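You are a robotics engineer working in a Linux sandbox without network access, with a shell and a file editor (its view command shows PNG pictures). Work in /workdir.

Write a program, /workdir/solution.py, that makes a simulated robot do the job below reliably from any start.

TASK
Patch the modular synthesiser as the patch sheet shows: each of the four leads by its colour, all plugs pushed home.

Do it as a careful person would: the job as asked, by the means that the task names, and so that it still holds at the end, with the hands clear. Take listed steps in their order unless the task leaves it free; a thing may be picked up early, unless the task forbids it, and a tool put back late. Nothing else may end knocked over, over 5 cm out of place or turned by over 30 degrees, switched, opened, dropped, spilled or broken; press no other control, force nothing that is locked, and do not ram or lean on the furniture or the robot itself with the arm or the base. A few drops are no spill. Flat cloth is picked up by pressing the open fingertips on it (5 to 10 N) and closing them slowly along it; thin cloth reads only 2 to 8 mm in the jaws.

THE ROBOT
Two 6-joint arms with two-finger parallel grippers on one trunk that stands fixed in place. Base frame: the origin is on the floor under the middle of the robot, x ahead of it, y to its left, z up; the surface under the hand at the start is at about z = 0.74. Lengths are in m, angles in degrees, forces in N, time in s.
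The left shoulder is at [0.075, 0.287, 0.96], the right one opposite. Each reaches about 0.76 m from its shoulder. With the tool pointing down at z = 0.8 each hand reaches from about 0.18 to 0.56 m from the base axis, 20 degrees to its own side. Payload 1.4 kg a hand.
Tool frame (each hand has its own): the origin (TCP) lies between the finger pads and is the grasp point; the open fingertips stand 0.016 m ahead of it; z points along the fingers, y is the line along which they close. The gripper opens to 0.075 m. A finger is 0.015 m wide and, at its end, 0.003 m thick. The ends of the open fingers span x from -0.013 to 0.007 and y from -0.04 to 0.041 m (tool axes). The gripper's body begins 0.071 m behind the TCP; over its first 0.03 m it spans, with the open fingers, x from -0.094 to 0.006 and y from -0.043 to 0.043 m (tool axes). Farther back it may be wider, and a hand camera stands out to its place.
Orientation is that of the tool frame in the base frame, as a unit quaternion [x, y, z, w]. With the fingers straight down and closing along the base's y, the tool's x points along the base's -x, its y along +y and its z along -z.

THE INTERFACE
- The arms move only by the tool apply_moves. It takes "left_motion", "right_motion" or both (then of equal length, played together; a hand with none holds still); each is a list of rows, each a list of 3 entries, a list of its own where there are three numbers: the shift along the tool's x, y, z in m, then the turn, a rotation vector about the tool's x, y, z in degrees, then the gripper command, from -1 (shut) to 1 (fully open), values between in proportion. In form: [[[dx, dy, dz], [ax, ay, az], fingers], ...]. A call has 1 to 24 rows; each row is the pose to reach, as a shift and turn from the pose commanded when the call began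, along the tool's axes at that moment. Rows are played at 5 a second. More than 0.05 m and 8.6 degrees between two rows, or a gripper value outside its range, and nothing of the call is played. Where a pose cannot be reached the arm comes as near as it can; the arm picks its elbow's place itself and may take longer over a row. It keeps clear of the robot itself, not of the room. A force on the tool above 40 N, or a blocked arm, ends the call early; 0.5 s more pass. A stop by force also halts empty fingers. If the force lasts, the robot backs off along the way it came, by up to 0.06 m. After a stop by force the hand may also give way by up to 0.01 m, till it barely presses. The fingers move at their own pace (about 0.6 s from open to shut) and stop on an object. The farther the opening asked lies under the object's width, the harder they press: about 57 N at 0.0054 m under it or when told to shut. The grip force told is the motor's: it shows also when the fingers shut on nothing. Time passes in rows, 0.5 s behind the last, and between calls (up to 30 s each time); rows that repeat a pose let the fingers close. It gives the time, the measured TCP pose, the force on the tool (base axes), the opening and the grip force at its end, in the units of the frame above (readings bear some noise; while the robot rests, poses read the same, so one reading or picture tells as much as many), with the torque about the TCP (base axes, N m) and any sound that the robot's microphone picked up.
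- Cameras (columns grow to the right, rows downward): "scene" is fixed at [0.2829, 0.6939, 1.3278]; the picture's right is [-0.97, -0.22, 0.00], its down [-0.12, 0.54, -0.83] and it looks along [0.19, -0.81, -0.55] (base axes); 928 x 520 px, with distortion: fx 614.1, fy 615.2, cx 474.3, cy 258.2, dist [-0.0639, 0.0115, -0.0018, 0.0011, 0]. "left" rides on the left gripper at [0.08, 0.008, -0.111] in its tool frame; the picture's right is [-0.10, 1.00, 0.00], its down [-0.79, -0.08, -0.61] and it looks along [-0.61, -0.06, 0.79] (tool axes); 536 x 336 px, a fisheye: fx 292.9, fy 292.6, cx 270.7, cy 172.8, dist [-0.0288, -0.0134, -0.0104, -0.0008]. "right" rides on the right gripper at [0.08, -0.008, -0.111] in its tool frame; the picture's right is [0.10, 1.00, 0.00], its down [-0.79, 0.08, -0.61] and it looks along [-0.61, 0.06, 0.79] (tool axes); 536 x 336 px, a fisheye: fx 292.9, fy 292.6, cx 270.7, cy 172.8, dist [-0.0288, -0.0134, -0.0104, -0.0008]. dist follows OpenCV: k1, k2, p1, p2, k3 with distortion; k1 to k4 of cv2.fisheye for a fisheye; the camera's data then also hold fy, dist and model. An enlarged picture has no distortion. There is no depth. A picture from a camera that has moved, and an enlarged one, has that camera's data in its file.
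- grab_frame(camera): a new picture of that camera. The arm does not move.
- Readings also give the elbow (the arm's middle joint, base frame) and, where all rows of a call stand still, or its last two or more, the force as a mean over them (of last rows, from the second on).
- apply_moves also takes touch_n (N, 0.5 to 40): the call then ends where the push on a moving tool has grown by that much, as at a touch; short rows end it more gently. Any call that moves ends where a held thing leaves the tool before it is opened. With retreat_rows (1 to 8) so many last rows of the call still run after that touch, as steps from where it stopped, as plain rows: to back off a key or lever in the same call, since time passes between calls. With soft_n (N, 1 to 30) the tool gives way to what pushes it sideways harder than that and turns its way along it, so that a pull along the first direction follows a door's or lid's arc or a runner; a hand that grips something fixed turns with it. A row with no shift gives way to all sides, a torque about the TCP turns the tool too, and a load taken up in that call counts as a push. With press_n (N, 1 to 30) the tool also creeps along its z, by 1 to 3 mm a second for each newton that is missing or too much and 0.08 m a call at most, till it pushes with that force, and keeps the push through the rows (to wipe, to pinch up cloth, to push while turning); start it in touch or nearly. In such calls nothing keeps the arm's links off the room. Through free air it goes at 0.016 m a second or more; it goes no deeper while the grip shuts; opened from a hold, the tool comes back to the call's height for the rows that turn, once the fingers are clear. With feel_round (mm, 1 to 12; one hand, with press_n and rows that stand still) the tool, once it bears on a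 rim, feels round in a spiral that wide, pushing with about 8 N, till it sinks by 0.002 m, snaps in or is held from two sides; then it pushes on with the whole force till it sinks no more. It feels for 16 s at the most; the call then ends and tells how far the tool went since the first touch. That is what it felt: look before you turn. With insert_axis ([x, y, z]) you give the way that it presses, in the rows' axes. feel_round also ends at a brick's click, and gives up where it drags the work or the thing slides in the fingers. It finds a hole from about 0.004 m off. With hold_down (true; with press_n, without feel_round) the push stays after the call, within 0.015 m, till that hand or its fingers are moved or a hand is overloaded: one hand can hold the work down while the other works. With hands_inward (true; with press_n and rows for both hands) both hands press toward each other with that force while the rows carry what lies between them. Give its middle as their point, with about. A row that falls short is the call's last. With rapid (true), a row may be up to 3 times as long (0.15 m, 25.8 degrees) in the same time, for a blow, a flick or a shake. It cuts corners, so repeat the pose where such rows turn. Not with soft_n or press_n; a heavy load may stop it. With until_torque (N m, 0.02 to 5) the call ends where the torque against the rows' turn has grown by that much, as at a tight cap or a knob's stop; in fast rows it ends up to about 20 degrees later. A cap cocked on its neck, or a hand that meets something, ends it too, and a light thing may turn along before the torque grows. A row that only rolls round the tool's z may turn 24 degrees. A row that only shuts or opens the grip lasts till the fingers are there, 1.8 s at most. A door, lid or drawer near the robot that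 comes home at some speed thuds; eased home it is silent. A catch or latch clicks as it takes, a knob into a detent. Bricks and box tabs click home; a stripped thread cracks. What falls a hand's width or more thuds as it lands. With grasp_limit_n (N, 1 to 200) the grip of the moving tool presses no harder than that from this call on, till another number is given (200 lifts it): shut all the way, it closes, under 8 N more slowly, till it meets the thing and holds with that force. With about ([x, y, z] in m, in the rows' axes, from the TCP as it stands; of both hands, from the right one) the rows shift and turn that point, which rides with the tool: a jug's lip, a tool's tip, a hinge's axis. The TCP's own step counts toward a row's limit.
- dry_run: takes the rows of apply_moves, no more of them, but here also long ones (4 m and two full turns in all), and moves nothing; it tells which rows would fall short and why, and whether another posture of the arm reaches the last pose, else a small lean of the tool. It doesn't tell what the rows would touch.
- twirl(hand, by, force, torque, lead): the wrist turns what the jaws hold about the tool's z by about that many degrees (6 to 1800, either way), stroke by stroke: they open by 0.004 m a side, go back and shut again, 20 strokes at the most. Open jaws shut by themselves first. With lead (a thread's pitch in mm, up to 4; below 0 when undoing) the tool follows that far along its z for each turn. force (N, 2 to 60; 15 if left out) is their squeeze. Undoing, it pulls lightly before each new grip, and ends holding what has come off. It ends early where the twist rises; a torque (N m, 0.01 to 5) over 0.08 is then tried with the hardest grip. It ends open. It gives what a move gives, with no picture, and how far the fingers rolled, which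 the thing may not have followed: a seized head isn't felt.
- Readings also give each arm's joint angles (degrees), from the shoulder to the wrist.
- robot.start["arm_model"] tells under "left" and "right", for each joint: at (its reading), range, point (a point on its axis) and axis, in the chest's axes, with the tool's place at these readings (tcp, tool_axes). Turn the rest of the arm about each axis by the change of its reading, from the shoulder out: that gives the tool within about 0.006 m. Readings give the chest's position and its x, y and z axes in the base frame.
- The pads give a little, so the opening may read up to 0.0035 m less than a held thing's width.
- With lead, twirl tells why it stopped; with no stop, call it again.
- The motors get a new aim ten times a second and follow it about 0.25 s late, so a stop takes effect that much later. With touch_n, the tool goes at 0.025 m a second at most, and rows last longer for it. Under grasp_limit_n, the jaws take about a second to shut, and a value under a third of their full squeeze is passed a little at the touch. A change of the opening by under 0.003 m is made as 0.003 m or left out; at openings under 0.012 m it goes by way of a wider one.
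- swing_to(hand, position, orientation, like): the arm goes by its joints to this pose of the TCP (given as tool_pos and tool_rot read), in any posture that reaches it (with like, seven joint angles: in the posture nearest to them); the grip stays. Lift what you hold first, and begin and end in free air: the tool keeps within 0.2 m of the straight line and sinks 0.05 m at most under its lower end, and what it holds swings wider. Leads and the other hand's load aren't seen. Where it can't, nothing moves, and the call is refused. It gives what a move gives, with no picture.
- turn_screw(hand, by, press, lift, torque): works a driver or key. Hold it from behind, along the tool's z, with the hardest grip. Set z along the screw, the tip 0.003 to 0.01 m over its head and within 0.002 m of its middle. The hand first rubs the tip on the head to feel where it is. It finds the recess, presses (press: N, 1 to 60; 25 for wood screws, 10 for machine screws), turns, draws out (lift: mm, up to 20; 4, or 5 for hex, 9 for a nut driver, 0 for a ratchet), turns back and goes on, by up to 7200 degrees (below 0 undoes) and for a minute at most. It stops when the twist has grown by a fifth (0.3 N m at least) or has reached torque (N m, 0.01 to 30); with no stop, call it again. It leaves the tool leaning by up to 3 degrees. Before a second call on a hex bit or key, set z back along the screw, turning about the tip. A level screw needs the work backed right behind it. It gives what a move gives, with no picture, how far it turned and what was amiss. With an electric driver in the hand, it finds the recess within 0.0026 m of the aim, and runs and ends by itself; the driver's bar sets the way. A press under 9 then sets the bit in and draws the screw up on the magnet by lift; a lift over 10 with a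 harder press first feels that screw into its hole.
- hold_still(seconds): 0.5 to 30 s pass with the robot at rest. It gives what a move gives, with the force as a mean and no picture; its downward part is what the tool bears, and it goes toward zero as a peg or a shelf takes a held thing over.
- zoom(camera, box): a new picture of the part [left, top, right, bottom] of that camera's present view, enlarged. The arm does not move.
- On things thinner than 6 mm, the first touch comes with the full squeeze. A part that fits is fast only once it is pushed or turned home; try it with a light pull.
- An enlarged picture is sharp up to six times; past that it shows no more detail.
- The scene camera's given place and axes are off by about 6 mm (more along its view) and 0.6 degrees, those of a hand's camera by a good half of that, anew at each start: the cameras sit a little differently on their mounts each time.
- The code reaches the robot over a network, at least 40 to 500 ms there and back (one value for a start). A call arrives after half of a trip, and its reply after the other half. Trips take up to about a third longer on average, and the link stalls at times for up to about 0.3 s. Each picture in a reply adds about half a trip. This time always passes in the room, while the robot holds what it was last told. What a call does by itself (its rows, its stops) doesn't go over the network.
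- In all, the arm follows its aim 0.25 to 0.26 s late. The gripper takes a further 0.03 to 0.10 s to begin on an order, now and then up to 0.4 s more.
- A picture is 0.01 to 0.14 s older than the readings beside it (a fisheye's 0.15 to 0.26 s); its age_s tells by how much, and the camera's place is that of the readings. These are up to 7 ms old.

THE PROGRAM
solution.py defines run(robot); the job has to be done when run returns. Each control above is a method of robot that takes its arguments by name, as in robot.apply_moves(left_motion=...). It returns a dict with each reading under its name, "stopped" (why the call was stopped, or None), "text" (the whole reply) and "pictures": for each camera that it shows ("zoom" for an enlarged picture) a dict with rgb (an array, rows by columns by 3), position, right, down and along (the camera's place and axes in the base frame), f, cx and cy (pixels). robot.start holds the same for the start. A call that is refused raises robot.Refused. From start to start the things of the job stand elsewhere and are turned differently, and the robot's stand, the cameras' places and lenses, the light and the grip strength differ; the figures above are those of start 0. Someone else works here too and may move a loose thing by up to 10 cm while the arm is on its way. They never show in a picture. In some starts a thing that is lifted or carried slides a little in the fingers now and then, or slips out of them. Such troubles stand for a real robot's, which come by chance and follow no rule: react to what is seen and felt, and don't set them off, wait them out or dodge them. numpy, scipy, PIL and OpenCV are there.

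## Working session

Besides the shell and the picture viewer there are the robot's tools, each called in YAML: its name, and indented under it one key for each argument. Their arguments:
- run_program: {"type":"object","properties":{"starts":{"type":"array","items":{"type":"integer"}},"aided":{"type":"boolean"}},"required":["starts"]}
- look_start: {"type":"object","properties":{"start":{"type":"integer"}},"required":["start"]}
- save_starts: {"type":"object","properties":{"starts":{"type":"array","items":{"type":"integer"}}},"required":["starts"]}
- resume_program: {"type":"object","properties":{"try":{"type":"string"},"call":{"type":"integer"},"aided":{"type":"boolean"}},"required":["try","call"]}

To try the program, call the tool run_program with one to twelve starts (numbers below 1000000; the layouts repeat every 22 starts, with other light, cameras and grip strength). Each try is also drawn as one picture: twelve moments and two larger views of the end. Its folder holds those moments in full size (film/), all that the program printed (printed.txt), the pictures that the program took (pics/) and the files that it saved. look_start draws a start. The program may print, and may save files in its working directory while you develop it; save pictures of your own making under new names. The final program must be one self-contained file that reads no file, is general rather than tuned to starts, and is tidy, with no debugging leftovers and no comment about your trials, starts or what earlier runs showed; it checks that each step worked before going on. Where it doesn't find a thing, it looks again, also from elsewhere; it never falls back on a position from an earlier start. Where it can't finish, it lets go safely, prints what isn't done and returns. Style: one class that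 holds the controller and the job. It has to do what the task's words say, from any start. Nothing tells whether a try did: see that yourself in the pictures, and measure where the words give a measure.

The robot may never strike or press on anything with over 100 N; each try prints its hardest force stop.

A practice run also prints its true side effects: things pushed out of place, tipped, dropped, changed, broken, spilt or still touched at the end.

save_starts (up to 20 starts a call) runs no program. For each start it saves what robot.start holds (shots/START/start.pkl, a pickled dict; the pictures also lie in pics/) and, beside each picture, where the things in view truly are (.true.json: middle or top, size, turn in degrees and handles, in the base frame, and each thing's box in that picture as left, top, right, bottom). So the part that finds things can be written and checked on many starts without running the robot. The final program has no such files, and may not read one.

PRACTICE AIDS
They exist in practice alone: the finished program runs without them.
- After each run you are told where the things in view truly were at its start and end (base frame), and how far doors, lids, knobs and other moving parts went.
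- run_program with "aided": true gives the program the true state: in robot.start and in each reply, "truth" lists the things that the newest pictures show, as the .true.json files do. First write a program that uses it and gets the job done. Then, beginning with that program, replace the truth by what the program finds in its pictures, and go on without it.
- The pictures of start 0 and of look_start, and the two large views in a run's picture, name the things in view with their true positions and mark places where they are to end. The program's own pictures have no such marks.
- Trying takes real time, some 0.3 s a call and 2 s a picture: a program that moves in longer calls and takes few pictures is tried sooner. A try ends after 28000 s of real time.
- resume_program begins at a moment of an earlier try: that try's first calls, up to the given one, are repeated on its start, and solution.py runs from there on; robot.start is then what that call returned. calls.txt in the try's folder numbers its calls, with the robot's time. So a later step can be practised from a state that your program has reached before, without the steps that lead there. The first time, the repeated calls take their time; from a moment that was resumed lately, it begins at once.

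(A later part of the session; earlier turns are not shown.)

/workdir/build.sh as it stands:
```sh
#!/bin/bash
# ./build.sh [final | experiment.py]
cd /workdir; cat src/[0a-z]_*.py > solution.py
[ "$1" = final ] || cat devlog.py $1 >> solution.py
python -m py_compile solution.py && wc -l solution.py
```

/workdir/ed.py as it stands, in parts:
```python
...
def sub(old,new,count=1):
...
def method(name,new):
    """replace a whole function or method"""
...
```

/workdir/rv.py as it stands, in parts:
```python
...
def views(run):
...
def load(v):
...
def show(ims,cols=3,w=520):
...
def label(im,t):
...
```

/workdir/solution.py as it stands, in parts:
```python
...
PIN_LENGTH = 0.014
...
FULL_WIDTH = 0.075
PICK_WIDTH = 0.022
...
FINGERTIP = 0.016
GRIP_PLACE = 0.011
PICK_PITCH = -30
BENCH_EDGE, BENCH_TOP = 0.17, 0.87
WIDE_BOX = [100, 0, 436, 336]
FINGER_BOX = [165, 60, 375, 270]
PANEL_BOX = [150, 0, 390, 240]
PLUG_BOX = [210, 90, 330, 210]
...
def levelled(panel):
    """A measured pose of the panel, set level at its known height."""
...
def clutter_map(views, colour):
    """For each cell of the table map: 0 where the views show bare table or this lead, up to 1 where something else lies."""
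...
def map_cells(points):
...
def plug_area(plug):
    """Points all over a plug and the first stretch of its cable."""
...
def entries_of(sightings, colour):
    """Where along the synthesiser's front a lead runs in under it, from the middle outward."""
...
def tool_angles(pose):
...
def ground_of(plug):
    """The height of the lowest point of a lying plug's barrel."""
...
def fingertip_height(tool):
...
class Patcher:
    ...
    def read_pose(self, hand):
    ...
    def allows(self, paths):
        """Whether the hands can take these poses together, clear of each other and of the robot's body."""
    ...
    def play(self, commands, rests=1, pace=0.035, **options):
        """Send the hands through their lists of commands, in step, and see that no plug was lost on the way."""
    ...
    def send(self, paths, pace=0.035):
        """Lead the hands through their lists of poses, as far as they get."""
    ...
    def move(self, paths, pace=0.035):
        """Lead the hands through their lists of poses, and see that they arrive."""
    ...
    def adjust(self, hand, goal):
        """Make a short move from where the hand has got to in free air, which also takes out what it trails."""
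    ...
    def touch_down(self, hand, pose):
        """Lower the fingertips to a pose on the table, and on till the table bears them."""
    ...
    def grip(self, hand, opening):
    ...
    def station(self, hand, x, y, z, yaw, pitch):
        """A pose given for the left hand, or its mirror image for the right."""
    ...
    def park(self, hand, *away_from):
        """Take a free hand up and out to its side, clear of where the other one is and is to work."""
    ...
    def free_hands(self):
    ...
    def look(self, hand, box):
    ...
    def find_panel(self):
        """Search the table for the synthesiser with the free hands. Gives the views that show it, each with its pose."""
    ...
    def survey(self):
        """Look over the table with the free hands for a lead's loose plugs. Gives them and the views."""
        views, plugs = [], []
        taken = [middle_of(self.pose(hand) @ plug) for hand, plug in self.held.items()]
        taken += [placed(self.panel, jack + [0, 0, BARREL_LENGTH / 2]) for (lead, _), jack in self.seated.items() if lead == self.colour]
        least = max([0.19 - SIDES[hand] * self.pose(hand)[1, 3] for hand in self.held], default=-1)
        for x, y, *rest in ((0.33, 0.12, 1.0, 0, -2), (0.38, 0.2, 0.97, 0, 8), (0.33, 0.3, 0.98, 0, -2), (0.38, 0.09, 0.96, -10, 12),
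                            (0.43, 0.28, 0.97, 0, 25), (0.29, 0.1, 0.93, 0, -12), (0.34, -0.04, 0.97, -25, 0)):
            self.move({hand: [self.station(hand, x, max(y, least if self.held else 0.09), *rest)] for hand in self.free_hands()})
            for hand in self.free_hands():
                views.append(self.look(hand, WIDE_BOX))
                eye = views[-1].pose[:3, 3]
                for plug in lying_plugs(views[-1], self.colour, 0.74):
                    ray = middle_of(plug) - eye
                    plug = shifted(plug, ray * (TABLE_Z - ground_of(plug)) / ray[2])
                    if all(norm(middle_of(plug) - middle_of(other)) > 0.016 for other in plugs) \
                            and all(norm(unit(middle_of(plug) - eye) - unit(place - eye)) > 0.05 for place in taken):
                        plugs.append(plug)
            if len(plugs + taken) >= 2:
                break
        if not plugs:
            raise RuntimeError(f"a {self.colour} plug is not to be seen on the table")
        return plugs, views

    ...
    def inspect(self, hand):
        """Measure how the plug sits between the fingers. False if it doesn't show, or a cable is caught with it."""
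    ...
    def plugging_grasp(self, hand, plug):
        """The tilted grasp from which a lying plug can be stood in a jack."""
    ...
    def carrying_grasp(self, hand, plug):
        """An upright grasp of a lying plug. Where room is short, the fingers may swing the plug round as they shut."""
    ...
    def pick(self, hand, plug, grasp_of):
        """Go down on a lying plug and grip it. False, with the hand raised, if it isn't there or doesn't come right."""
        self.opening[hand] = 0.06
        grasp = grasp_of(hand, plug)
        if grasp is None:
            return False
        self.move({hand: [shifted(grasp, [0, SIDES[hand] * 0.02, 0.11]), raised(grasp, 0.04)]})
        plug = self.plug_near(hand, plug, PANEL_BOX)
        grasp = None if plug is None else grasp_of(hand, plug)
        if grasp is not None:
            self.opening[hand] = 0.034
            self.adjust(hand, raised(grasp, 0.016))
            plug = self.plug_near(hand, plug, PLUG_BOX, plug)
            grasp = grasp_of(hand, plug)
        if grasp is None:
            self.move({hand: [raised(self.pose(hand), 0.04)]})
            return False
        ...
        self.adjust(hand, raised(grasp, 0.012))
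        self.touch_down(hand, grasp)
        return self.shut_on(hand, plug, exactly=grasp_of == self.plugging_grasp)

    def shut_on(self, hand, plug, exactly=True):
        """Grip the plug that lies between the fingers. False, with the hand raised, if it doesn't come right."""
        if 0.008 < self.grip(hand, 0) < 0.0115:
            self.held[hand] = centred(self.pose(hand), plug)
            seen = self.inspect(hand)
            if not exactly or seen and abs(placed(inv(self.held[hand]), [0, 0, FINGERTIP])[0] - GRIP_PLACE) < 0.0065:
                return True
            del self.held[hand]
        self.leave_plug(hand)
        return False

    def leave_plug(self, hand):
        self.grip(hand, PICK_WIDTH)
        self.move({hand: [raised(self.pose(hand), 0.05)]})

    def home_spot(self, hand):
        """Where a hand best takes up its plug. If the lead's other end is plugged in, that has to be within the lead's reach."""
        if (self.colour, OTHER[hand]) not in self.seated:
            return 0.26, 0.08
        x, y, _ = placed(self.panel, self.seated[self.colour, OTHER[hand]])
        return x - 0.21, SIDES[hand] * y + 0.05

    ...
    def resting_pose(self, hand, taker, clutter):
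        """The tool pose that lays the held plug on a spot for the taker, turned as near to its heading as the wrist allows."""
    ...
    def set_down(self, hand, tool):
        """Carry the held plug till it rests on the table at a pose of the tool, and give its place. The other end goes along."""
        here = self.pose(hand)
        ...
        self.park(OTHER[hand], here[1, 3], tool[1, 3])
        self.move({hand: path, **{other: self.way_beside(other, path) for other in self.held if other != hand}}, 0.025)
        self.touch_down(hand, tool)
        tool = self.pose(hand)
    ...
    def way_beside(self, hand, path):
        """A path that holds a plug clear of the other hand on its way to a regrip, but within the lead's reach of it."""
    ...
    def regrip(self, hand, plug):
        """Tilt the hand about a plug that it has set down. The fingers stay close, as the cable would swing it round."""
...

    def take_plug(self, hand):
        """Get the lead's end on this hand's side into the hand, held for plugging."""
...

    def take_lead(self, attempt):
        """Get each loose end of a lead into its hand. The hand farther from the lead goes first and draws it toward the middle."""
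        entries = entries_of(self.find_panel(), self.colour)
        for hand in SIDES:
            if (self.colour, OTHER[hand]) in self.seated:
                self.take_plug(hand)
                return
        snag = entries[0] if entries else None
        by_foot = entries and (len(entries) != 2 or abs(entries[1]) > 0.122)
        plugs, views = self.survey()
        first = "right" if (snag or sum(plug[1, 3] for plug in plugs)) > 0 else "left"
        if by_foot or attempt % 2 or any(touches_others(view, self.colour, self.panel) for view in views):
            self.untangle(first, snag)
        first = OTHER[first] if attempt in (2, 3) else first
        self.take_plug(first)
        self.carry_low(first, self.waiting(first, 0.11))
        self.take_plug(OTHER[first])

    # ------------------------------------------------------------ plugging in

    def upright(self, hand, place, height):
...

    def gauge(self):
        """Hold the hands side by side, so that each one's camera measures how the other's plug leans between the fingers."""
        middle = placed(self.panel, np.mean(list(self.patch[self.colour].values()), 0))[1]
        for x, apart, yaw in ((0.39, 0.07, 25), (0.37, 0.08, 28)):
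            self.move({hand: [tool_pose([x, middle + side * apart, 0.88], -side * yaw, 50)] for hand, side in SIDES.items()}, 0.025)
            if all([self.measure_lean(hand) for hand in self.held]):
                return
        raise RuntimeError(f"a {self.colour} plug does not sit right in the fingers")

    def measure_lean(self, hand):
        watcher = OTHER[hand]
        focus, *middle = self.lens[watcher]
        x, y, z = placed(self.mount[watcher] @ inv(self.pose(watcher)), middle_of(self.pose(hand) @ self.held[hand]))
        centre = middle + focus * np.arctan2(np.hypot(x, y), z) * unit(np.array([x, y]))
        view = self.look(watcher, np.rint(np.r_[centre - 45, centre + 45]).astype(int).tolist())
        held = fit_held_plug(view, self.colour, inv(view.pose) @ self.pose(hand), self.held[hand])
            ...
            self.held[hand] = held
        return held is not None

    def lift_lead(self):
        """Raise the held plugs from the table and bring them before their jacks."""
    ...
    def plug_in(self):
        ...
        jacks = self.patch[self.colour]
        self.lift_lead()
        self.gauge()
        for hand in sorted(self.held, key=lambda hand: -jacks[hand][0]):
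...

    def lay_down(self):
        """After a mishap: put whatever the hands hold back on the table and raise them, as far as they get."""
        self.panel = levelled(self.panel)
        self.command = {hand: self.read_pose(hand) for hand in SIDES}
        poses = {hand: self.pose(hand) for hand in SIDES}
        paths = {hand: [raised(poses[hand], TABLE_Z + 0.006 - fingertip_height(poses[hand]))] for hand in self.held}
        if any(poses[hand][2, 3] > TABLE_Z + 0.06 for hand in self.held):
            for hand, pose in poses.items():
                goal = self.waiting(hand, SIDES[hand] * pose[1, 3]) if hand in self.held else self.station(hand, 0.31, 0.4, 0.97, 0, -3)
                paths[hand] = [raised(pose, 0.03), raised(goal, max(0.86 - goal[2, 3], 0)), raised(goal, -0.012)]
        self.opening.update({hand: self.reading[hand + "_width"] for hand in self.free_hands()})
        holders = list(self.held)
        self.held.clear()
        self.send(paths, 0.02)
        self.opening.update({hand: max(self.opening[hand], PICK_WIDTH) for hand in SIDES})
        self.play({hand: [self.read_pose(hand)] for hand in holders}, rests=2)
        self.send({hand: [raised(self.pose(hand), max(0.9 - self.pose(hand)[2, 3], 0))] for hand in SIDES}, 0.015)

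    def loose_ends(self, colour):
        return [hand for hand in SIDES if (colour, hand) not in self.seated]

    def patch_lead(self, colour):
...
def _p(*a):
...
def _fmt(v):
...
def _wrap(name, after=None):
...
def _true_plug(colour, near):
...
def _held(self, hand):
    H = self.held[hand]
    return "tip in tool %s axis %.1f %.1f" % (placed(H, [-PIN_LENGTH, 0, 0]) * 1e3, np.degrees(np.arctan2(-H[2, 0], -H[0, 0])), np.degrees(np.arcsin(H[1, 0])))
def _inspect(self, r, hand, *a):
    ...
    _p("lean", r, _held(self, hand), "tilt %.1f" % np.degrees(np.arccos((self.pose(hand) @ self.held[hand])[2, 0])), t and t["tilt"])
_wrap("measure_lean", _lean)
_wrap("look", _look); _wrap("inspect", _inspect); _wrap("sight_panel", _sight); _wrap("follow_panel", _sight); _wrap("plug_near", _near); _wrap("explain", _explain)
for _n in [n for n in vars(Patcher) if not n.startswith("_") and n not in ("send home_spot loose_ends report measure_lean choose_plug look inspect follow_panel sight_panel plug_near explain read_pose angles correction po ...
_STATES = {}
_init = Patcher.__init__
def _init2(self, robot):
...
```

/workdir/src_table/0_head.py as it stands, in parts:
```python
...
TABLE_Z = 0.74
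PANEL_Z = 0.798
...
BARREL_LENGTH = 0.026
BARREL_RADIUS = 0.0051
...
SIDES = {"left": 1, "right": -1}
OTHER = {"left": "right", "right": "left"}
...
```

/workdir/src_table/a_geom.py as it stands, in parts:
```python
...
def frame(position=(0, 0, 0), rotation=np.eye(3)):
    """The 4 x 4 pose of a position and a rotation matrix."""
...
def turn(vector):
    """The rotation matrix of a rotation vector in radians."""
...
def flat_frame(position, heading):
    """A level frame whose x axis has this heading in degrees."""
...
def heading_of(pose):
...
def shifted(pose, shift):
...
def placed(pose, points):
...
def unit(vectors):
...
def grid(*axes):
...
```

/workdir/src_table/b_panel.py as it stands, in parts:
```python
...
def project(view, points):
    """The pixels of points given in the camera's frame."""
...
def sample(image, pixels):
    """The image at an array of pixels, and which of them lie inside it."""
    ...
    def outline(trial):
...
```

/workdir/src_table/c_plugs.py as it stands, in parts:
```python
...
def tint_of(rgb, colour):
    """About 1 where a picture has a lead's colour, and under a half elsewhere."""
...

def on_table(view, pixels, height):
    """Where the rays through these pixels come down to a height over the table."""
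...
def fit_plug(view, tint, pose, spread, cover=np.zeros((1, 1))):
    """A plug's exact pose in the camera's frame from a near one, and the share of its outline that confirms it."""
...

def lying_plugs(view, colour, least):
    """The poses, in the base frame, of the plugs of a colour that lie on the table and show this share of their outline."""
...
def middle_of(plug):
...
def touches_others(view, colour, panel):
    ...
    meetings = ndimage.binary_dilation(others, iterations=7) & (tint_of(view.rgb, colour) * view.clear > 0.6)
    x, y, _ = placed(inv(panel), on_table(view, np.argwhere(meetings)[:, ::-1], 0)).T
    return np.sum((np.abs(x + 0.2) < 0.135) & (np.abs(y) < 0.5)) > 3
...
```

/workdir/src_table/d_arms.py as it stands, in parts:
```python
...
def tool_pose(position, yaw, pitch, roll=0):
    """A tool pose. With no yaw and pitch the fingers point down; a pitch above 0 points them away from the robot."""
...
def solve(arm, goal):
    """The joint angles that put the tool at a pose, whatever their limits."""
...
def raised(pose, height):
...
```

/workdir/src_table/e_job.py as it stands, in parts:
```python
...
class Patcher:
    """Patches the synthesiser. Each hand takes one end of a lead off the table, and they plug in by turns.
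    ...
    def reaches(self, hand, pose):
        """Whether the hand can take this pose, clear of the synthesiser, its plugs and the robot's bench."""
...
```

View /workdir/view/m.png

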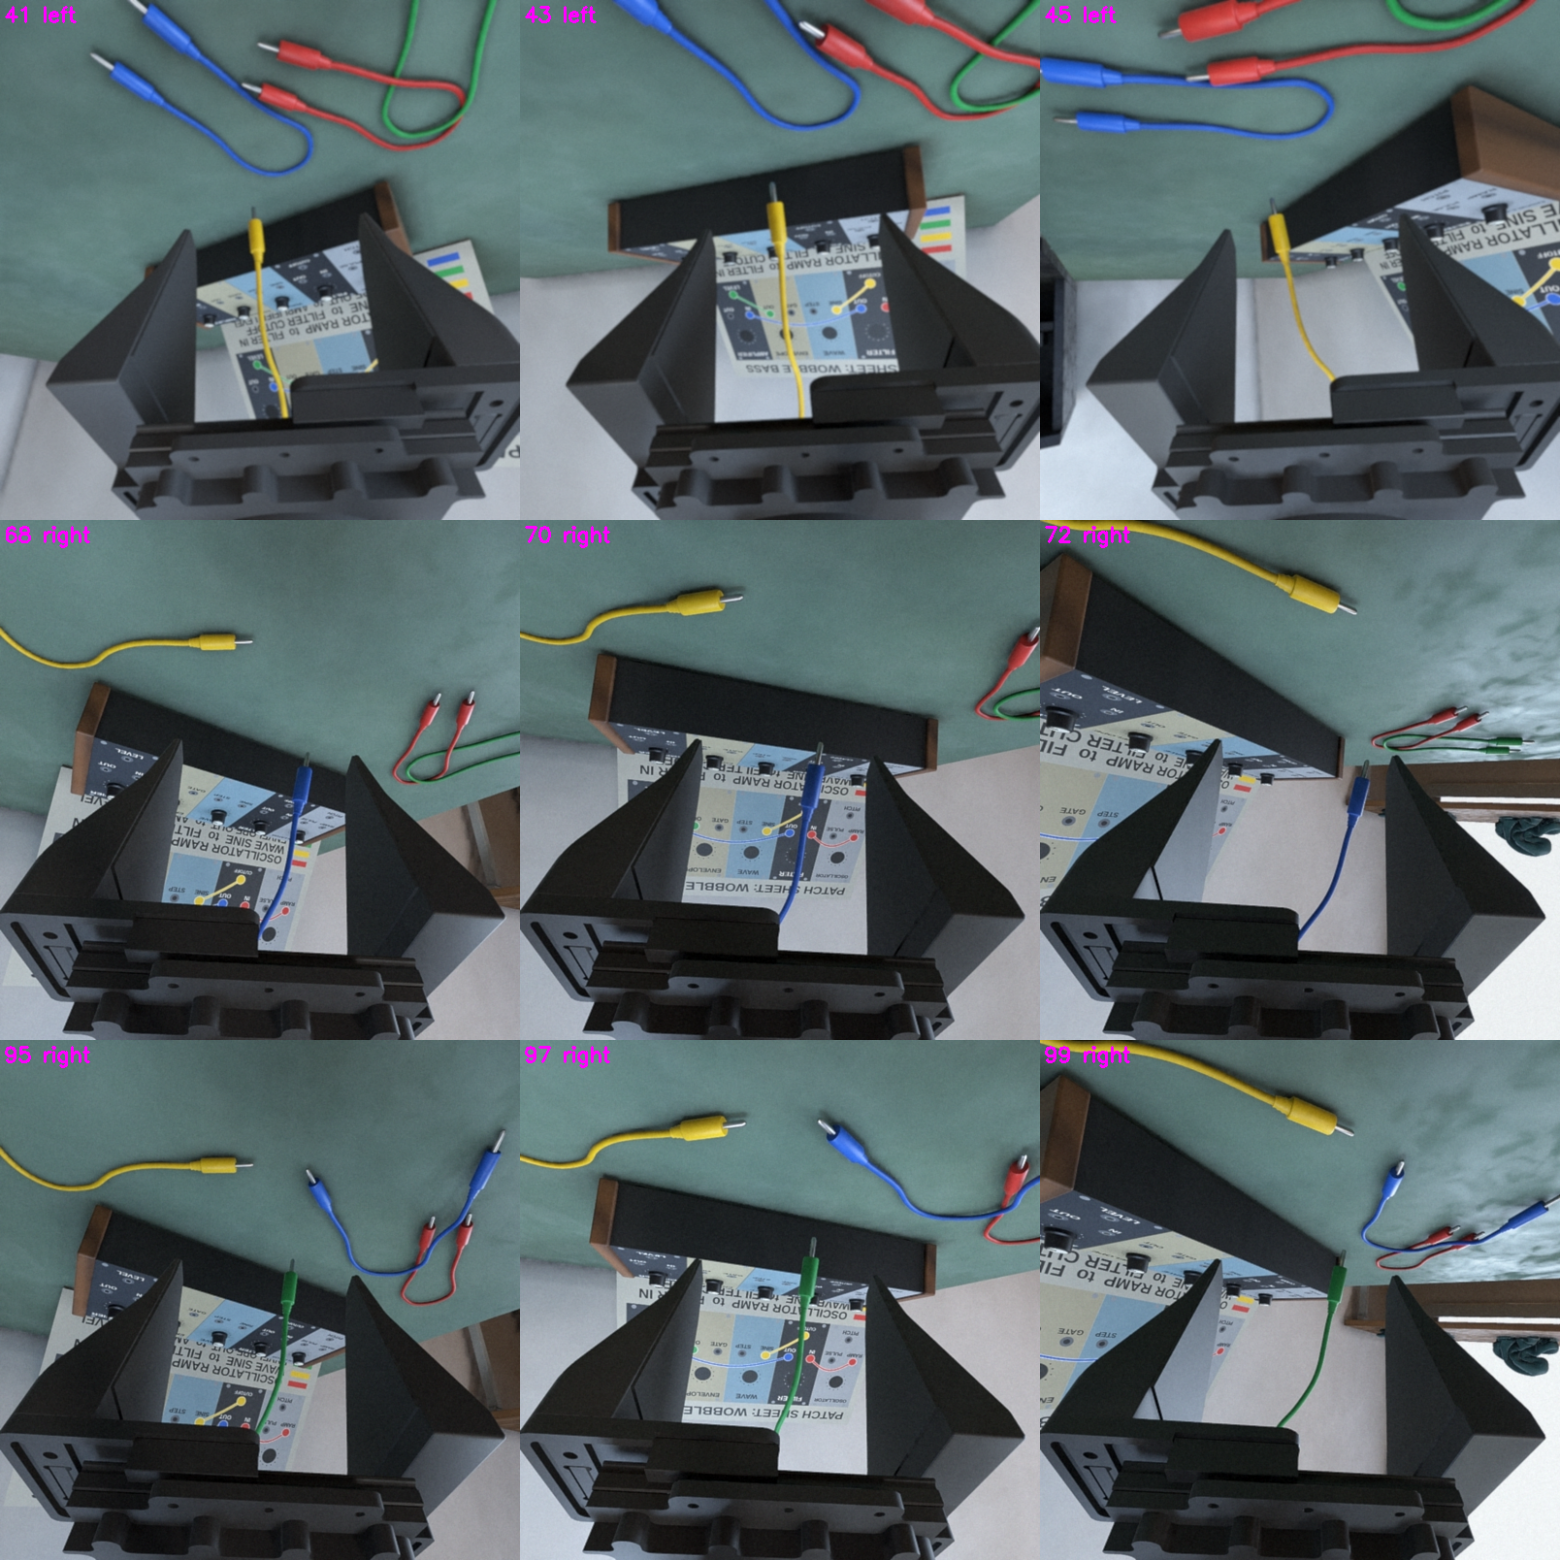

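```bash
cd /workdir && cat tv.py && python - <<'E'
import re,glob,numpy as np
R=[]
for d in glob.glob('runs/02[4-6]*'):
    for l in open(d+'/trace.txt'):
        m=re.search(r'lean True tip in tool \[([^\]]*)\] axis (\S+) (\S+)',l)
        if m:
            t=np.array(m.group(1).split(),float); a=np.radians(float(m.group(2)))
            ax=np.array([-np.cos(a),0,-np.sin(a)]); n=np.array([-np.sin(a),0,np.cos(a)])
            v=np.array([0,0,16])-t
            R.append((v@ax-14,v@n,np.degrees(a)))
R=np.array(R); print(len(R)); print(np.percentile(R,[0,10,50,90,100],axis=0).round(1))
E
grep -n "lean" runs/026_start134/trace.txt | head -12 | cut -c1-120
```

```text
import pickle,glob,time,sys
exec(''.join(open(f).read() for f in sorted(glob.glob('/workdir/src/[0a-e]*.py'))))
np.set_printoptions(suppress=True,linewidth=200,precision=3)
def mkview(pic,state=None,hand=None):
    v=SimpleNamespace(rgb=pic['rgb'].astype(np.float32),f=pic['f'],centre=np.array([pic['cx'],pic['cy']]))
    R=Rotation.from_matrix(np.array([pic['right'],pic['down'],pic['along']]).T).as_matrix()
    v.pose=frame(pic['position'],R)
    if hand in('left','right'):
        v.T=frame(state[hand+'_tool_pos'],Rotation.from_quat(state[hand+'_tool_rot']).as_matrix())
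        v.tool=inv(v.pose)@v.T
        v.clear=hand_mask(v,state[hand+'_width'])
    else: v.clear=np.ones(v.rgb.shape[:2],np.float32)
    return v
SY={5:(0.565,0.130,-3.0),6:(0.548,0.047,4.2),19:(0.523,-0.122,-3.0),14:(0.521,-0.0725,-1.4)}
134
[[ -7.7 -17.4  17. ]
 [  7.1  -0.5  20.2]
 [ 11.3   2.1  26.2]
 [ 14.8   3.8  38.6]
 [ 17.1   6.7  50.2]]
116:113     lean True tip in tool [21.4 -0.1 29.3] axis 38.8 0.3 tilt 1.5 1
117:114     lean False tip in tool [26.2 -0.1 29.8] axis 31.1 0.3 tilt 9.3 19
119:116     lean True tip in tool [21.3 -0.1 29.3] axis 39.0 0.3 tilt 1.4 1
120:117     lean True tip in tool [29.4 -0.1 22.4] axis 20.8 0.3 tilt 19.4 18
350:284     lean True tip in tool [22.8  0.  27.6] axis 31.3 -0.1 tilt 9.3 9
351:285     lean True tip in tool [26.9  0.  28.4] axis 27.0 0.1 tilt 13.0 12
555:410     lean True tip in tool [26.  -0.1 26.9] axis 27.0 0.2 tilt 13.5 13
556:411     lean True tip in tool [24.3  0.1 27. ] axis 27.0 -0.3 tilt 13.7 13
954:717     lean True tip in tool [21.5 -0.  26.1] axis 28.5 0.1 tilt 12.2 12
955:718     lean True tip in tool [18.6  0.  25.9] axis 29.1 0.5 tilt 11.4 11
```

```bash
cd /workdir && rm -f view/m.png && python - <<'E'
exec(open('rv.py').read().split("if __name__")[0])
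V=views('026_start134')
show([label(load(V[n]).rgb,f'{n} {V[n].hand}') for n in (113,114,117,284,285,717)],3,400)
E
```

```text
(no output)
```

View /workdir/view/m.png

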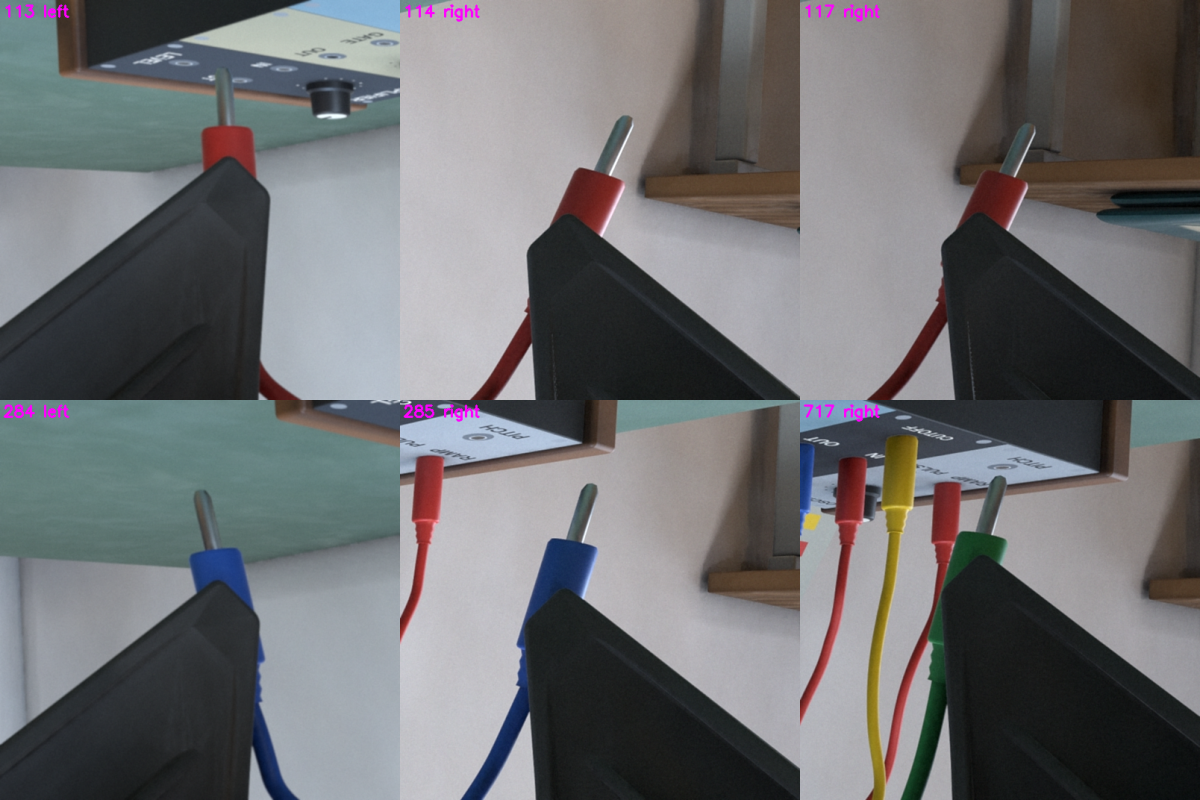

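```bash
cd /workdir && cat > /tmp/p.py <<'E'
from ed import *
method("on_table", '''
def on_plane(view, pixels, plane):
    """Where the rays through these pixels meet a frame's x-y plane, in that frame."""
    eye = inv(plane) @ view.pose
    rays = np.c_[(pixels - view.centre) / view.f, np.ones(len(pixels))] @ eye[:3, :3].T
    return eye[:3, 3] + eye[2, 3] / np.maximum(-rays[:, 2:], 1e-3) * rays
''')
method("lying_plugs", '''
def plugs_about(view, colour, plane, extent, headings, lifts, least):
    """The poses of the plugs of a colour that lie about in a plane and show this share of their outline.

    They are sought within an extent of the plane's origin, at these headings in it and lifted so far toward the camera.
    """
    seen_plane = inv(view.pose) @ plane
    glint = int(0.003 * view.f / (inv(seen_plane)[2, 3] + 0.04)) | 1
    tint = cv2.morphologyEx(tint_of(view.rgb, colour), cv2.MORPH_CLOSE, np.ones((glint, glint)))
    marked = np.clip(2 * tint - 0.5, 0, 1) * view.clear
    cells = on_plane(view, np.argwhere(marked > 0.5)[:, ::-1], plane)
    cells = np.unique(np.round(cells[(np.abs(cells[:, :2]) < extent).all(1)] / 0.002), axis=0) * 0.002

    def marks(points):
        return sample(marked, project(view, placed(seen_plane, points)))[0][..., 0]

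    cells = cells[marks(cells[:, None] + grid(*[[-0.0025, 0, 0.0025]] * 2, [0])).mean(1) > 0.75][:2000]
    parts = [(grid(np.linspace(-0.011, 0.011, 6), [-0.0033, 0, 0.0033], [0]), 1.0),
             (grid(np.linspace(-0.010, 0.010, 4), [-0.0085, 0.0085], [0]), -0.6),
             (grid([-0.016, -0.02], [-0.003, 0, 0.003], [0]), -0.5),
             (grid([0.016, 0.02, 0.024], [0], [0]), 0.3),
             (grid([0.017, 0.021], [-0.0055, 0.0055], [0]), -0.3)]
    scores = np.array([sum(weight * marks(cells[:, None] + placed(flat_frame(0, heading), points)).mean(1)
                           for points, weight in parts) for heading in headings])
    plugs = []
    while scores.size and scores.max() > 0.9:
        heading, cell = np.unravel_index(np.argmax(scores), scores.shape)
        scores[:, norm(cells - cells[cell], axis=1) < 0.011] = 0
        guess = seen_plane @ flat_frame(cells[cell], headings[heading]) @ frame([-BARREL_LENGTH / 2, 0, 0])
        fits = [fit_plug(view, tint, shifted(guess, lift * unit(-guess[:3, 3])), [0.003, 0.01, np.ptp(lifts) / 4, 1e-4, 0.15, 0.3])
                for lift in lifts]
        pose, share = max(fits, key=lambda fit: min(fit[1], 0.85))
        whole = sample(view.clear, project(view, placed(pose, [[-0.003, 0, 0], [0.034, 0, 0]])))[0].min() > 0.5
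        pose = view.pose @ pose
        if share > least and whole and all(norm(middle_of(pose) - middle_of(other)) > 0.008 for other in plugs):
            plugs.append(pose)
    return plugs


def lying_plugs(view, colour, least):
    table = frame([0.38, 0, TABLE_Z + BARREL_RADIUS])
    return plugs_about(view, colour, table, [0.25, 0.6], np.arange(0, 360, 10), (0, 0.006, -0.006, 0.012, 0.018), least)


def hanging_plug(view, colour, near, reach):
    """The pose of a plug that hangs within some reach of a likely pose; None if none shows there."""
    axis = near[:3, 0]
    sideways = unit(np.cross(view.pose[:3, 3] - near[:3, 3], axis))
    plane = frame(middle_of(near), np.transpose([axis, sideways, np.cross(axis, sideways)]))
    plugs = plugs_about(view, colour, plane, reach, np.arange(-80, 81, 10), reach * np.array([0, 0.2, -0.2, 0.4, -0.4]), 0.62)
    return min(plugs, key=lambda plug: norm(middle_of(plug) - middle_of(near)), default=None)


def triangulated(sightings):
    """A plug's pose from the places of some cameras and the poses they make out, each of which is poor along its line of sight."""
    ends = []
    for along in (0, BARREL_LENGTH):
        eyes, points = np.array([[eye, placed(plug, [along, 0, 0])] for eye, plug in sightings]).transpose(1, 0, 2)
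        weights = [np.eye(3) - 0.99 * np.outer(ray, ray) for ray in unit(points - eyes)]
        ends.append(np.linalg.solve(sum(weights), np.einsum("nij,nj->i", weights, points)))
    axis = unit(ends[1] - ends[0])
    sideways = unit(np.cross(axis, [1, 0, 0]))
    return frame(np.mean(ends, 0) - axis * BARREL_LENGTH / 2, np.transpose([axis, sideways, np.cross(axis, sideways)]))
''')
sub("x, y, _ = placed(inv(panel), on_table(view, np.argwhere(meetings)[:, ::-1], 0)).T", "x, y, _ = on_plane(view, np.argwhere(meetings)[:, ::-1], raised(panel, TABLE_Z - PANEL_Z)).T")
E
PYTHONPATH=. python /tmp/p.py && cat > t37.py <<'E'
exec(open('rv.py').read().split("if __name__")[0])
V=views('029')
np.set_printoptions(precision=1)
for ns in ((41,43,45),(68,70,72),(95,97,99)):
    S=[]
    for n in ns:
        v=load(V[n]); side=SIDES[OTHER[v.hand]]
        near=frame([0.37,-0.03*side,0.82],turn([0,-np.pi/2,0]))
        t0=time.time(); p=hanging_plug(v,v.colour,near,0.08)
        T=min([t for t in v.truth if t['name']==v.colour+' patch plug'],key=lambda t:t['centre'][2])
        if p is None: print(n,None); continue
        S.append((v.pose[:3,3],p))
        print(n,(placed(p,[0.01,0,0])-T['centre'])*1e3,'tilt',np.degrees(p[:2,0]),T['tilt'],T['yaw']+90,round(time.time()-t0,2))
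    for pair in ((0,2),(1,2),(0,1,2)):
        p=triangulated([S[i] for i in pair]); print('  tri',(placed(p,[0.01,0,0])-T['centre'])*1e3,np.degrees(p[:2,0]),np.degrees(np.arccos(p[2,0])).round(1),heading_of(p).round())
E
python t37.py
```

```text
41 [ 3.5  0.6 -3.3] tilt [3.2 3.9] 9 -82.0 0.12
43 [ 1.4  1.4 -0.2] tilt [0.9 2.4] 9 -82.0 0.12
45 [ 1.5 -2.2 -2.6] tilt [7.7 3.9] 9 -82.0 0.12
  tri [-2.4  8.   1.2] [8.4 1.5] 8.6 10.0
  tri [-0.5  2.  -0.5] [ 9.6 -0.1] 9.7 -1.0
  tri [-0.2  4.2 -0.1] [8.5 0.9] 8.6 6.0
68 [-2.2 -2.6  2.2] tilt [ 6.1 -7.5] 11 60.0 0.12
70 [2.5 0.  0.3] tilt [ 2.8 -6.9] 10 62.0 0.12
72 [ 1.3 -0.5 -1.3] tilt [10.5 -4.3] 10 62.0 0.12
  tri [ 2.3  1.4 -0.9] [10.  -5.1] 11.3 -27.0
  tri [ 1.4 -0.5 -0.4] [10.4 -4.1] 11.3 -21.0
  tri [ 1.6  0.1 -0.2] [10.2 -4.5] 11.3 -24.0
95 [-2.7 -5.3  2.4] tilt [ 3.8 -4.3] 8 77.0 0.12
97 [-4.6 -2.4  2.2] tilt [ 2.5 -3.8] 8 77.0 0.12
99 [ 2.2  1.6 -1.9] tilt [ 8.7 -2.3] 8 77.0 0.12
  tri [ 0.3 -3.  -0.4] [ 8.8 -1.5] 9.0 -10.0
  tri [ 1.3 -0.4 -0.3] [ 8.7 -1.8] 8.9 -12.0
  tri [ 0.9 -1.6 -0.2] [ 8.  -2.1] 8.3 -15.0
```

```bash
cd /workdir && cat > t38.py <<'E'
exec(open('tv.py').read())
S=pickle.load(open('shots/0/start.pkl','rb'))
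j=Patcher(SimpleNamespace(start=S)); j.panel=flat_frame([0.52,0,PANEL_Z],0)
arm=j.arms['left']; print(np.degrees(arm.limits).round())
print('least pitch for holder')
for x,y in ((0.33,0.05),(0.36,0.05),(0.4,0.05),(0.43,-0.04)):
  for yaw in (-10,-40,-60):
    print(x,y,yaw,[next((p for p in range(-10,90,3) if j.reaches('left',tool_pose([x,y,z],yaw,p))),None) for z in (1.02,1.06,1.1,1.14,1.18)])
print('taker pitch range')
for x in (0.36,0.385,0.41):
  for z in (0.83,0.86,0.9):
    out=[]
    for yaw in (10,-10,-30,-50,-70,-90):
        ok=[p for p in range(-30,110,5) if j.reaches('left',tool_pose([x,0,z],yaw,p))]
        out.append((ok[0],ok[-1]) if ok else None)
    print(x,z,out)
E
python t38.py
```

```text
[[-148.  -88.    2.  -88.    2. -118.]
 [ 173.  118.  175.   88.  178.  118.]]
least pitch for holder
0.33 0.05 -10 [8, 17, 26, 35, 44]
0.33 0.05 -40 [8, 14, 23, 29, 38]
0.33 0.05 -60 [8, 14, 23, 32, 41]
0.36 0.05 -10 [11, 20, 26, 35, 44]
0.36 0.05 -40 [11, 17, 23, 32, 41]
0.36 0.05 -60 [11, 17, 26, 32, 41]
0.4 0.05 -10 [14, 23, 29, 38, 44]
0.4 0.05 -40 [14, 20, 26, 35, 41]
0.4 0.05 -60 [14, 20, 29, 38, 44]
0.43 -0.04 -10 [29, 35, 44, 50, 59]
0.43 -0.04 -40 [26, 32, 38, 47, 53]
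0.43 -0.04 -60 [26, 32, 41, 47, 53]
taker pitch range
0.36 0.83 [(-20, 60), (-15, 60), (-10, 75), (-10, 75), (-10, 80), (-15, 85)]
0.36 0.86 [(-15, 70), (-10, 65), (-5, 80), (-5, 80), (-10, 80), (-10, 85)]
0.36 0.9 [(-10, 80), (-5, 75), (0, 85), (0, 85), (-5, 85), (-5, 90)]
0.385 0.83 [(-15, 85), (-10, 80), (-5, 80), (-5, 75), (-5, 80), (-10, 85)]
0.385 0.86 [(-10, 90), (-5, 85), (-5, 80), (-5, 80), (-5, 85), (-10, 85)]
0.385 0.9 [(-5, 90), (0, 90), (0, 85), (0, 85), (0, 85), (-5, 90)]
0.41 0.83 [(-10, 85), (-5, 85), (0, 80), (0, 80), (-5, 85), (-10, 85)]
0.41 0.86 [(-5, 90), (0, 85), (0, 80), (0, 80), (0, 85), (-5, 90)]
0.41 0.9 [(0, 90), (5, 90), (5, 85), (5, 85), (5, 90), (0, 90)]
```

```bash
cd /workdir && cat > /tmp/p.py <<'E'
from ed import *
for name in "way_beside lay_out choose_plug untangle draw_aside carry_low touches_others lift_lead waiting".split(): method(name, "")
sub("PICK_PITCH = -30\n", "PICK_PITCH = -30\nCATCHING_PLACE = np.array([0.39, 0, 0.86])\n")
sub("GRIP_PLACE = 0.011\n", "GRIP_PLACE, GRIP_DEPTH, GRIP_LEAN = 0.012, 0.003, 32\n")
method("centred", '''
def centred(plug):
    """The pose in the tool's frame that a plug takes when the fingers shut on it."""
    axis, side = unit(plug[:3, 0] * [1, 0, 1]), np.array([0, 1, 0])
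    return frame(middle_of(plug) * [1, 0, 1] - axis * BARREL_LENGTH / 2, np.transpose([axis, side, np.cross(axis, side)]))


def catching_pose(plug, yaw):
    """The tool pose that comes at a hanging plug from this side and holds it for plugging."""
    axis = plug[:3, 0]
    ahead = unit(np.cross(flat_frame(0, yaw)[:3, 1], axis))
    place = placed(plug, [GRIP_PLACE, 0, 0]) + GRIP_DEPTH * ahead
    level = frame(place, np.transpose([ahead, np.cross(axis, ahead), axis]))
    return level @ tool_pose(0, 0, 90 - GRIP_LEAN) @ frame([0, 0, -FINGERTIP])


def sits_right(held):
    """Whether a plug at this pose in the tool's frame can be plugged in."""
    along, _, depth = placed(inv(held), [0, 0, FINGERTIP])
    lean = np.degrees(np.arctan2(-held[2, 0], -held[0, 0]))
    return abs(along - GRIP_PLACE) < 0.0055 and abs(depth - GRIP_DEPTH) < 0.0045 and abs(lean - GRIP_LEAN) < 16


def far_end(plug):
    """Where about the other plug hangs when a lead is held by this one."""
    way = plug[:3, 0]
    return frame(middle_of(plug) + 0.07 * unit(way * [1, 1, 0]) - [0, 0, 0.268 - 0.055 * way[2]], turn([0, -np.pi / 2, 0]))
''')
method("shut_on", '''
    def shut_on(self, hand, plug, exactly=True):
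        """Grip the plug that is between the fingers. False, with the fingers open again, if it doesn't come right."""
        if 0.008 < self.grip(hand, 0) < 0.0115:
            self.held[hand] = centred(inv(self.pose(hand)) @ plug)
            seen = self.inspect(hand)
            if not exactly or seen and sits_right(self.held[hand]):
                return True
            del self.held[hand]
        self.grip(hand, PICK_WIDTH)
        return False

    def shut_on_table(self, hand, plug, grasp, exactly=True):
        """Go down on a lying plug and grip it. False, with the hand raised, if it doesn't come right."""
        self.touch_down(hand, grasp)
        if self.shut_on(hand, raised(plug, fingertip_height(self.pose(hand)) - ground_of(plug)), exactly):
            return True
        self.leave_plug(hand)
        return False
''')
sub('''        self.touch_down(hand, grasp)
        return self.shut_on(hand, plug, exactly=grasp_of == self.plugging_grasp)''', '''        return self.shut_on_table(hand, plug, grasp, exactly=grasp_of == self.plugging_grasp)''')
sub('''        self.touch_down(hand, grasp)
        return self.shut_on(hand, plug)''', '''        return self.shut_on_table(hand, plug, grasp)''')
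method("home_spot", '''
    def home_spot(self, hand):
        """Where a hand best takes up the loose end of a lead whose other end is plugged in."""
        x, y, _ = placed(self.panel, self.seated[self.colour, OTHER[hand]])
        return x - 0.21, SIDES[hand] * y + 0.05
''')
sub("self.move({hand: path, **{other: self.way_beside(other, path) for other in self.held if other != hand}}, 0.025)", "self.move({hand: path}, 0.025)")
method("pull_up", '''
    def pick_up(self, attempt, snag):
        """Take hold of either plug of a lead, if it can be the one that lies freer. Gives the hand that holds it."""
        for retry in range(attempt, attempt + 4):
            plugs, views = self.survey()
            clutter = clutter_map(views, self.colour)
            plugs.sort(key=lambda plug: snag * placed(inv(self.panel), plug[:3, 3])[1] if snag else clutter[map_cells(plug_area(plug))].mean())
            plug = plugs[retry % len(plugs)]
            for hand in sorted(SIDES, key=lambda hand: -SIDES[hand] * plug[1, 3]):
                self.park(OTHER[hand], plug[1, 3])
                if self.carrying_grasp(hand, plug) is not None:
                    if self.pick(hand, plug, self.carrying_grasp):
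                        return hand
                    break
        raise RuntimeError(f"no hand got hold of a {self.colour} plug")

    def pull_out(self, hand, snag):
        """Lift a lead that runs in under the synthesiser at this place. If it is looped round a foot, the case rocks and lets it go."""
        def lifted(height, y):
            return self.panel @ tool_pose([-0.087, y, height], -SIDES[hand] * 10, max(25, 10 + 140 * height))

        def comes_up(*goals):
            self.send({hand: [lifted(*goal) for goal in goals]}, 0.007)
            return self.pose(hand)[2, 3] > lifted(*goals[-1])[2, 3] - 0.014

        foot = np.clip(snag, -0.1, 0.1)
        self.park(OTHER[hand], lifted(0, foot)[1, 3], lifted(0, -0.5 * foot)[1, 3])
        comes_up((0.03, foot), (0.15, foot), (0.33, 0.1 * foot))
        if not any(comes_up((0.35, part * foot)) for part in (0, 0, -0.5, 1, -0.5, 0)):
            comes_up((0.2, foot))
            self.move({hand: [shifted(lifted(0, foot), [-0.06, 0, 0])]}, 0.015)
            raise RuntimeError("the lead does not come out from under the synthesiser")
''')
method("take_plug", '''
    def retake(self, hand):
        """Get the loose end of a lead whose other end is plugged in. It cannot be hung up, so it is turned to suit on the table."""
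        at_once = True
        for _ in range(6):
            (plug, *_), views = self.survey()
            clutter = clutter_map(views, self.colour)
            carrier = OTHER[hand] if SIDES[hand] * plug[1, 3] < -0.1 else hand
            self.park(OTHER[carrier], plug[1, 3])
            if at_once and carrier == hand and self.plugging_grasp(hand, plug) is not None:
                if self.pick(hand, plug, self.plugging_grasp):
                    return
                at_once = False
            elif self.pick(carrier, plug, self.carrying_grasp):
                at_once = True
                forwards = self.held[carrier][0, 0] < 0
                plug = self.set_down(carrier, self.resting_pose(carrier, hand, clutter))
                if carrier != hand or not forwards:
                    self.leave_plug(carrier)
                elif self.regrip(hand, plug):
                    return
        raise RuntimeError(f"the {hand} hand got no hold of a {self.colour} plug")

    # ------------------------------------------------------------ catching a hanging plug

    def hanging_pose(self, hand, yaw=-40):
        """The pose in which a hand that holds one plug has the other one hanging at the catching place."""
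        for pitch in range(20, 70, 4):
            pose = self.station(hand, 0, 0, 0, yaw, pitch)
            pose = shifted(pose, CATCHING_PLACE - middle_of(far_end(pose @ self.held[hand])))
            if self.reaches(hand, pose):
                break
        return pose

    def sight_hanging(self, hand, plug, box, reach):
        view = self.look(hand, box)
        return view.pose[:3, 3], hanging_plug(view, self.colour, plug, reach)

    def locate_hanging(self, hand):
        """Look at the hanging plug from several sides. Gives two sightings or more, else none."""
        sightings, plug = [], far_end(self.pose(OTHER[hand]) @ self.held[OTHER[hand]])
        for yaw in (-10, -60, -35, -80, 10):
            self.send({hand: [shifted(self.station(hand, 0, 0, 0.04, yaw, 42), middle_of(plug) - flat_frame(0, SIDES[hand] * yaw)[:3, 0] * 0.08)]})
            eye, seen = self.sight_hanging(hand, plug, PANEL_BOX if sightings else WIDE_BOX, 0.04 if sightings else 0.1)
            if seen is not None:
                sightings, plug = sightings + [(eye, seen)], seen
            if len(sightings) == 2:
                return sightings
        return []

    def catching_yaw(self, hand, plug):
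        """The side from which the hand can best come at a hanging plug; None if there is none."""
        for yaw in SIDES[hand] * np.array([-35, -20, -50, -5, -65, -80, 10, -95]):
            grasp = catching_pose(plug, yaw)
            if all(self.reaches(hand, grasp @ frame([0, 0, -back])) for back in (0, 0.04)) and self.allows({hand: [grasp]}):
                return yaw
        return None

    def close_in(self, hand, sightings):
        """Bring the fingers round the hanging plug, looking again on the way, and grip it. False if that fails."""
        plug = triangulated(sightings)
        yaw = self.catching_yaw(hand, plug)
        if yaw is None:
            return False
        self.opening[hand] = 0.05
        self.move({hand: [catching_pose(plug, yaw) @ frame([0, 0, -0.04])]})
        for back, opening in ((0.02, 0.035), (0, 0.028)):
            self.opening[hand] = opening
            self.adjust(hand, catching_pose(plug, yaw) @ frame(back * np.array([0.53, 0, -0.85])))
            eye, seen = self.sight_hanging(hand, plug, PLUG_BOX, 0.025)
            if seen is not None:
                plug = triangulated(sightings + 4 * [(eye, seen)])
        self.opening[hand] = 0.018
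        self.adjust(hand, catching_pose(plug, yaw))
        if self.shut_on(hand, plug):
            return True
        self.opening[hand] = 0.05
        self.move({hand: [self.pose(hand) @ frame([0, 0, -0.06])]}, 0.02)
        return False

    def catch(self, hand):
        """Take the plug that hangs from the other hand. If it hangs awkwardly, that hand turns the lead."""
        for yaw in (-40, -40, -10, -70, 20):
            self.opening[hand] = FULL_WIDTH
            self.move({OTHER[hand]: [self.hanging_pose(OTHER[hand], yaw)]}, 0.02)
            sightings = self.locate_hanging(hand)
            if sightings and self.close_in(hand, sightings):
                return
        raise RuntimeError(f"the {hand} hand did not catch the hanging plug")

    def side_by_side(self, middle, z):
        """Bring the hands to one height, first parting them if one stands over the other."""
        goals = {hand: tool_pose([0.38, middle + side * 0.075, z], -side * 25, 50) for hand, side in SIDES.items()}
        self.move({hand: [raised(goal, 0.55 * (self.pose(hand)[2, 3] - z)), goal] for hand, goal in goals.items()}, 0.025)

    def regrasp(self, hand):
        """Hang the lead from the other hand, let go of this hand's plug and catch it afresh."""
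        self.side_by_side(0, 0.97)
        high = self.hanging_pose(OTHER[hand])
        self.move({OTHER[hand]: [high], hand: [shifted(self.station(hand, 0.02, 0.13, -0.12, -30, 50), high[:3, 3])]}, 0.025)
        del self.held[hand]
        self.grip(hand, 0.03)
        self.move({hand: [shifted(self.pose(hand) @ frame([0, 0, -0.05]), [-0.02, SIDES[hand] * 0.02, -0.06])]})
        self.catch(hand)
''')
method("take_lead", '''
    def take_lead(self, attempt):
        """Get each loose end of a lead into a hand, held for plugging."""
        entries = entries_of(self.find_panel(), self.colour)
        for hand in SIDES:
            if (self.colour, OTHER[hand]) in self.seated:
                self.retake(hand)
                return
        snag = entries[0] if entries and (attempt or len(entries) != 2 or abs(entries[1]) > 0.122) else None
        hand = self.pick_up(attempt, snag)
        start, high = self.pose(hand), self.hanging_pose(hand)
        self.move({hand: [raised(start, 0.04)]})
        if snag:
            self.pull_out(hand, snag)
        else:
            self.park(OTHER[hand], start[1, 3], high[1, 3])
            self.move({hand: [raised(start, 0.12), tool_pose([high[0, 3], start[1, 3], 1.03], *tool_angles(high)[:2])]}, 0.018)
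        self.catch(OTHER[hand])
        self.regrasp(hand)
''')
method("gauge", '''
    def gauge(self):
        """Hold the hands side by side, so that each one's camera measures how the other's plug sits. A bad hold is taken afresh."""
        middle = placed(self.panel, np.mean(list(self.patch[self.colour].values()), 0))[1]
        for attempt in range(6):
            self.side_by_side(middle, 0.88 + 0.02 * (attempt % 2))
            bad = [hand for hand in self.held if not self.measure_lean(hand)]
            if not bad:
                return
            if attempt % 2:
                if len(self.held) < 2:
                    break
                self.regrasp(bad[0])
        raise RuntimeError(f"a {self.colour} plug does not sit right in the fingers")
''')
sub("        return held is not None\n", "        return held is not None and sits_right(held)\n")
sub("        self.lift_lead()\n", "")
sub("self.retake(hand)\n                return", "self.retake(hand)\n                self.move({hand: [raised(self.pose(hand), 0.09)]}, 0.025)\n                return")
method("lay_down", '''
    def lay_down(self):
        """After a mishap: put whatever the hands hold back on the table and raise them, as far as they get."""
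        self.panel = levelled(self.panel)
        self.command = {hand: self.read_pose(hand) for hand in SIDES}
        self.opening.update({hand: min(self.reading[hand + "_width"], FULL_WIDTH) for hand in self.free_hands()})
        poses = {hand: self.pose(hand) for hand in SIDES}
        paths = {hand: [raised(poses[hand], TABLE_Z + 0.006 - fingertip_height(poses[hand]))] for hand in self.held}
        if any(poses[hand][2, 3] > TABLE_Z + 0.06 for hand in self.held):
            middle = np.mean([poses[hand][1, 3] for hand in self.held])
            for hand, pose in poses.items():
                goal = self.station(hand, 0.36, SIDES[hand] * middle + 0.09, TABLE_Z + 0.035, -10, 0)
                goal = goal if hand in self.held else self.station(hand, 0.31, 0.4, 0.97, 0, -3)
                paths[hand] = [raised(pose, 0.02), raised(goal, max(0.86 - goal[2, 3], 0)), goal]
        holders = list(self.held)
        self.held.clear()
        self.send(paths, 0.02)
        self.opening.update({hand: max(self.opening[hand], PICK_WIDTH) for hand in SIDES})
        self.play({hand: [self.read_pose(hand)] for hand in holders}, rests=2)
        self.send({hand: [raised(self.pose(hand), max(0.9 - self.pose(hand)[2, 3], 0))] for hand in SIDES}, 0.015)
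''')
sub('''        least = max([0.19 - SIDES[hand] * self.pose(hand)[1, 3] for hand in self.held], default=-1)
''','')
sub('''        taken = [middle_of(self.pose(hand) @ plug) for hand, plug in self.held.items()]
        taken += [placed''','''        taken = [placed''')
sub('''(0.29, 0.1, 0.93, 0, -12), (0.34, -0.04, 0.97, -25, 0)):
            self.move({hand: [self.station(hand, x, max(y, least if self.held else 0.09), *rest)] for hand in self.free_hands()})
            for hand in self.free_hands():''','''(0.29, 0.1, 0.93, 0, -12)):
            self.send({hand: [self.station(hand, *station)] for hand in SIDES})
            for hand in SIDES:''')
sub("for x, y, *rest in ((0.33, 0.12, 1.0, 0, -2)","for station in ((0.33, 0.12, 1.0, 0, -2)")
sub('''"send home_spot''','''"sight_hanging hanging_pose side_by_side shut_on_table send home_spot''')
sub('''_wrap("measure_lean", _lean)''','''_wrap("measure_lean", _lean)
def _hang(self, r, hand, *a):
    t = r[1] is not None and _true_plug(self.colour, middle_of(r[1]))
    _p("hanging", _fmt(r[1]), "lean %s" % np.degrees(r[1][:2, 0]) if r[1] is not None else "", "err %s true tilt %d" % ((placed(r[1], [0.01, 0, 0]) - t["centre"]) * 1e3, t["tilt"]) if t else "")
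_wrap("sight_hanging", _hang)''')
sub('''    return "tip in tool %s axis %.1f %.1f" % (placed(H, [-PIN_LENGTH, 0, 0]) * 1e3,''','''    return "grip %s axis %.1f %.1f" % (placed(inv(H), [0, 0, FINGERTIP]) * 1e3,''')
E
PYTHONPATH=. python /tmp/p.py && ./build.sh && python -m pyflakes solution.py 2>/dev/null | head
```

```text
1691 solution.py
```

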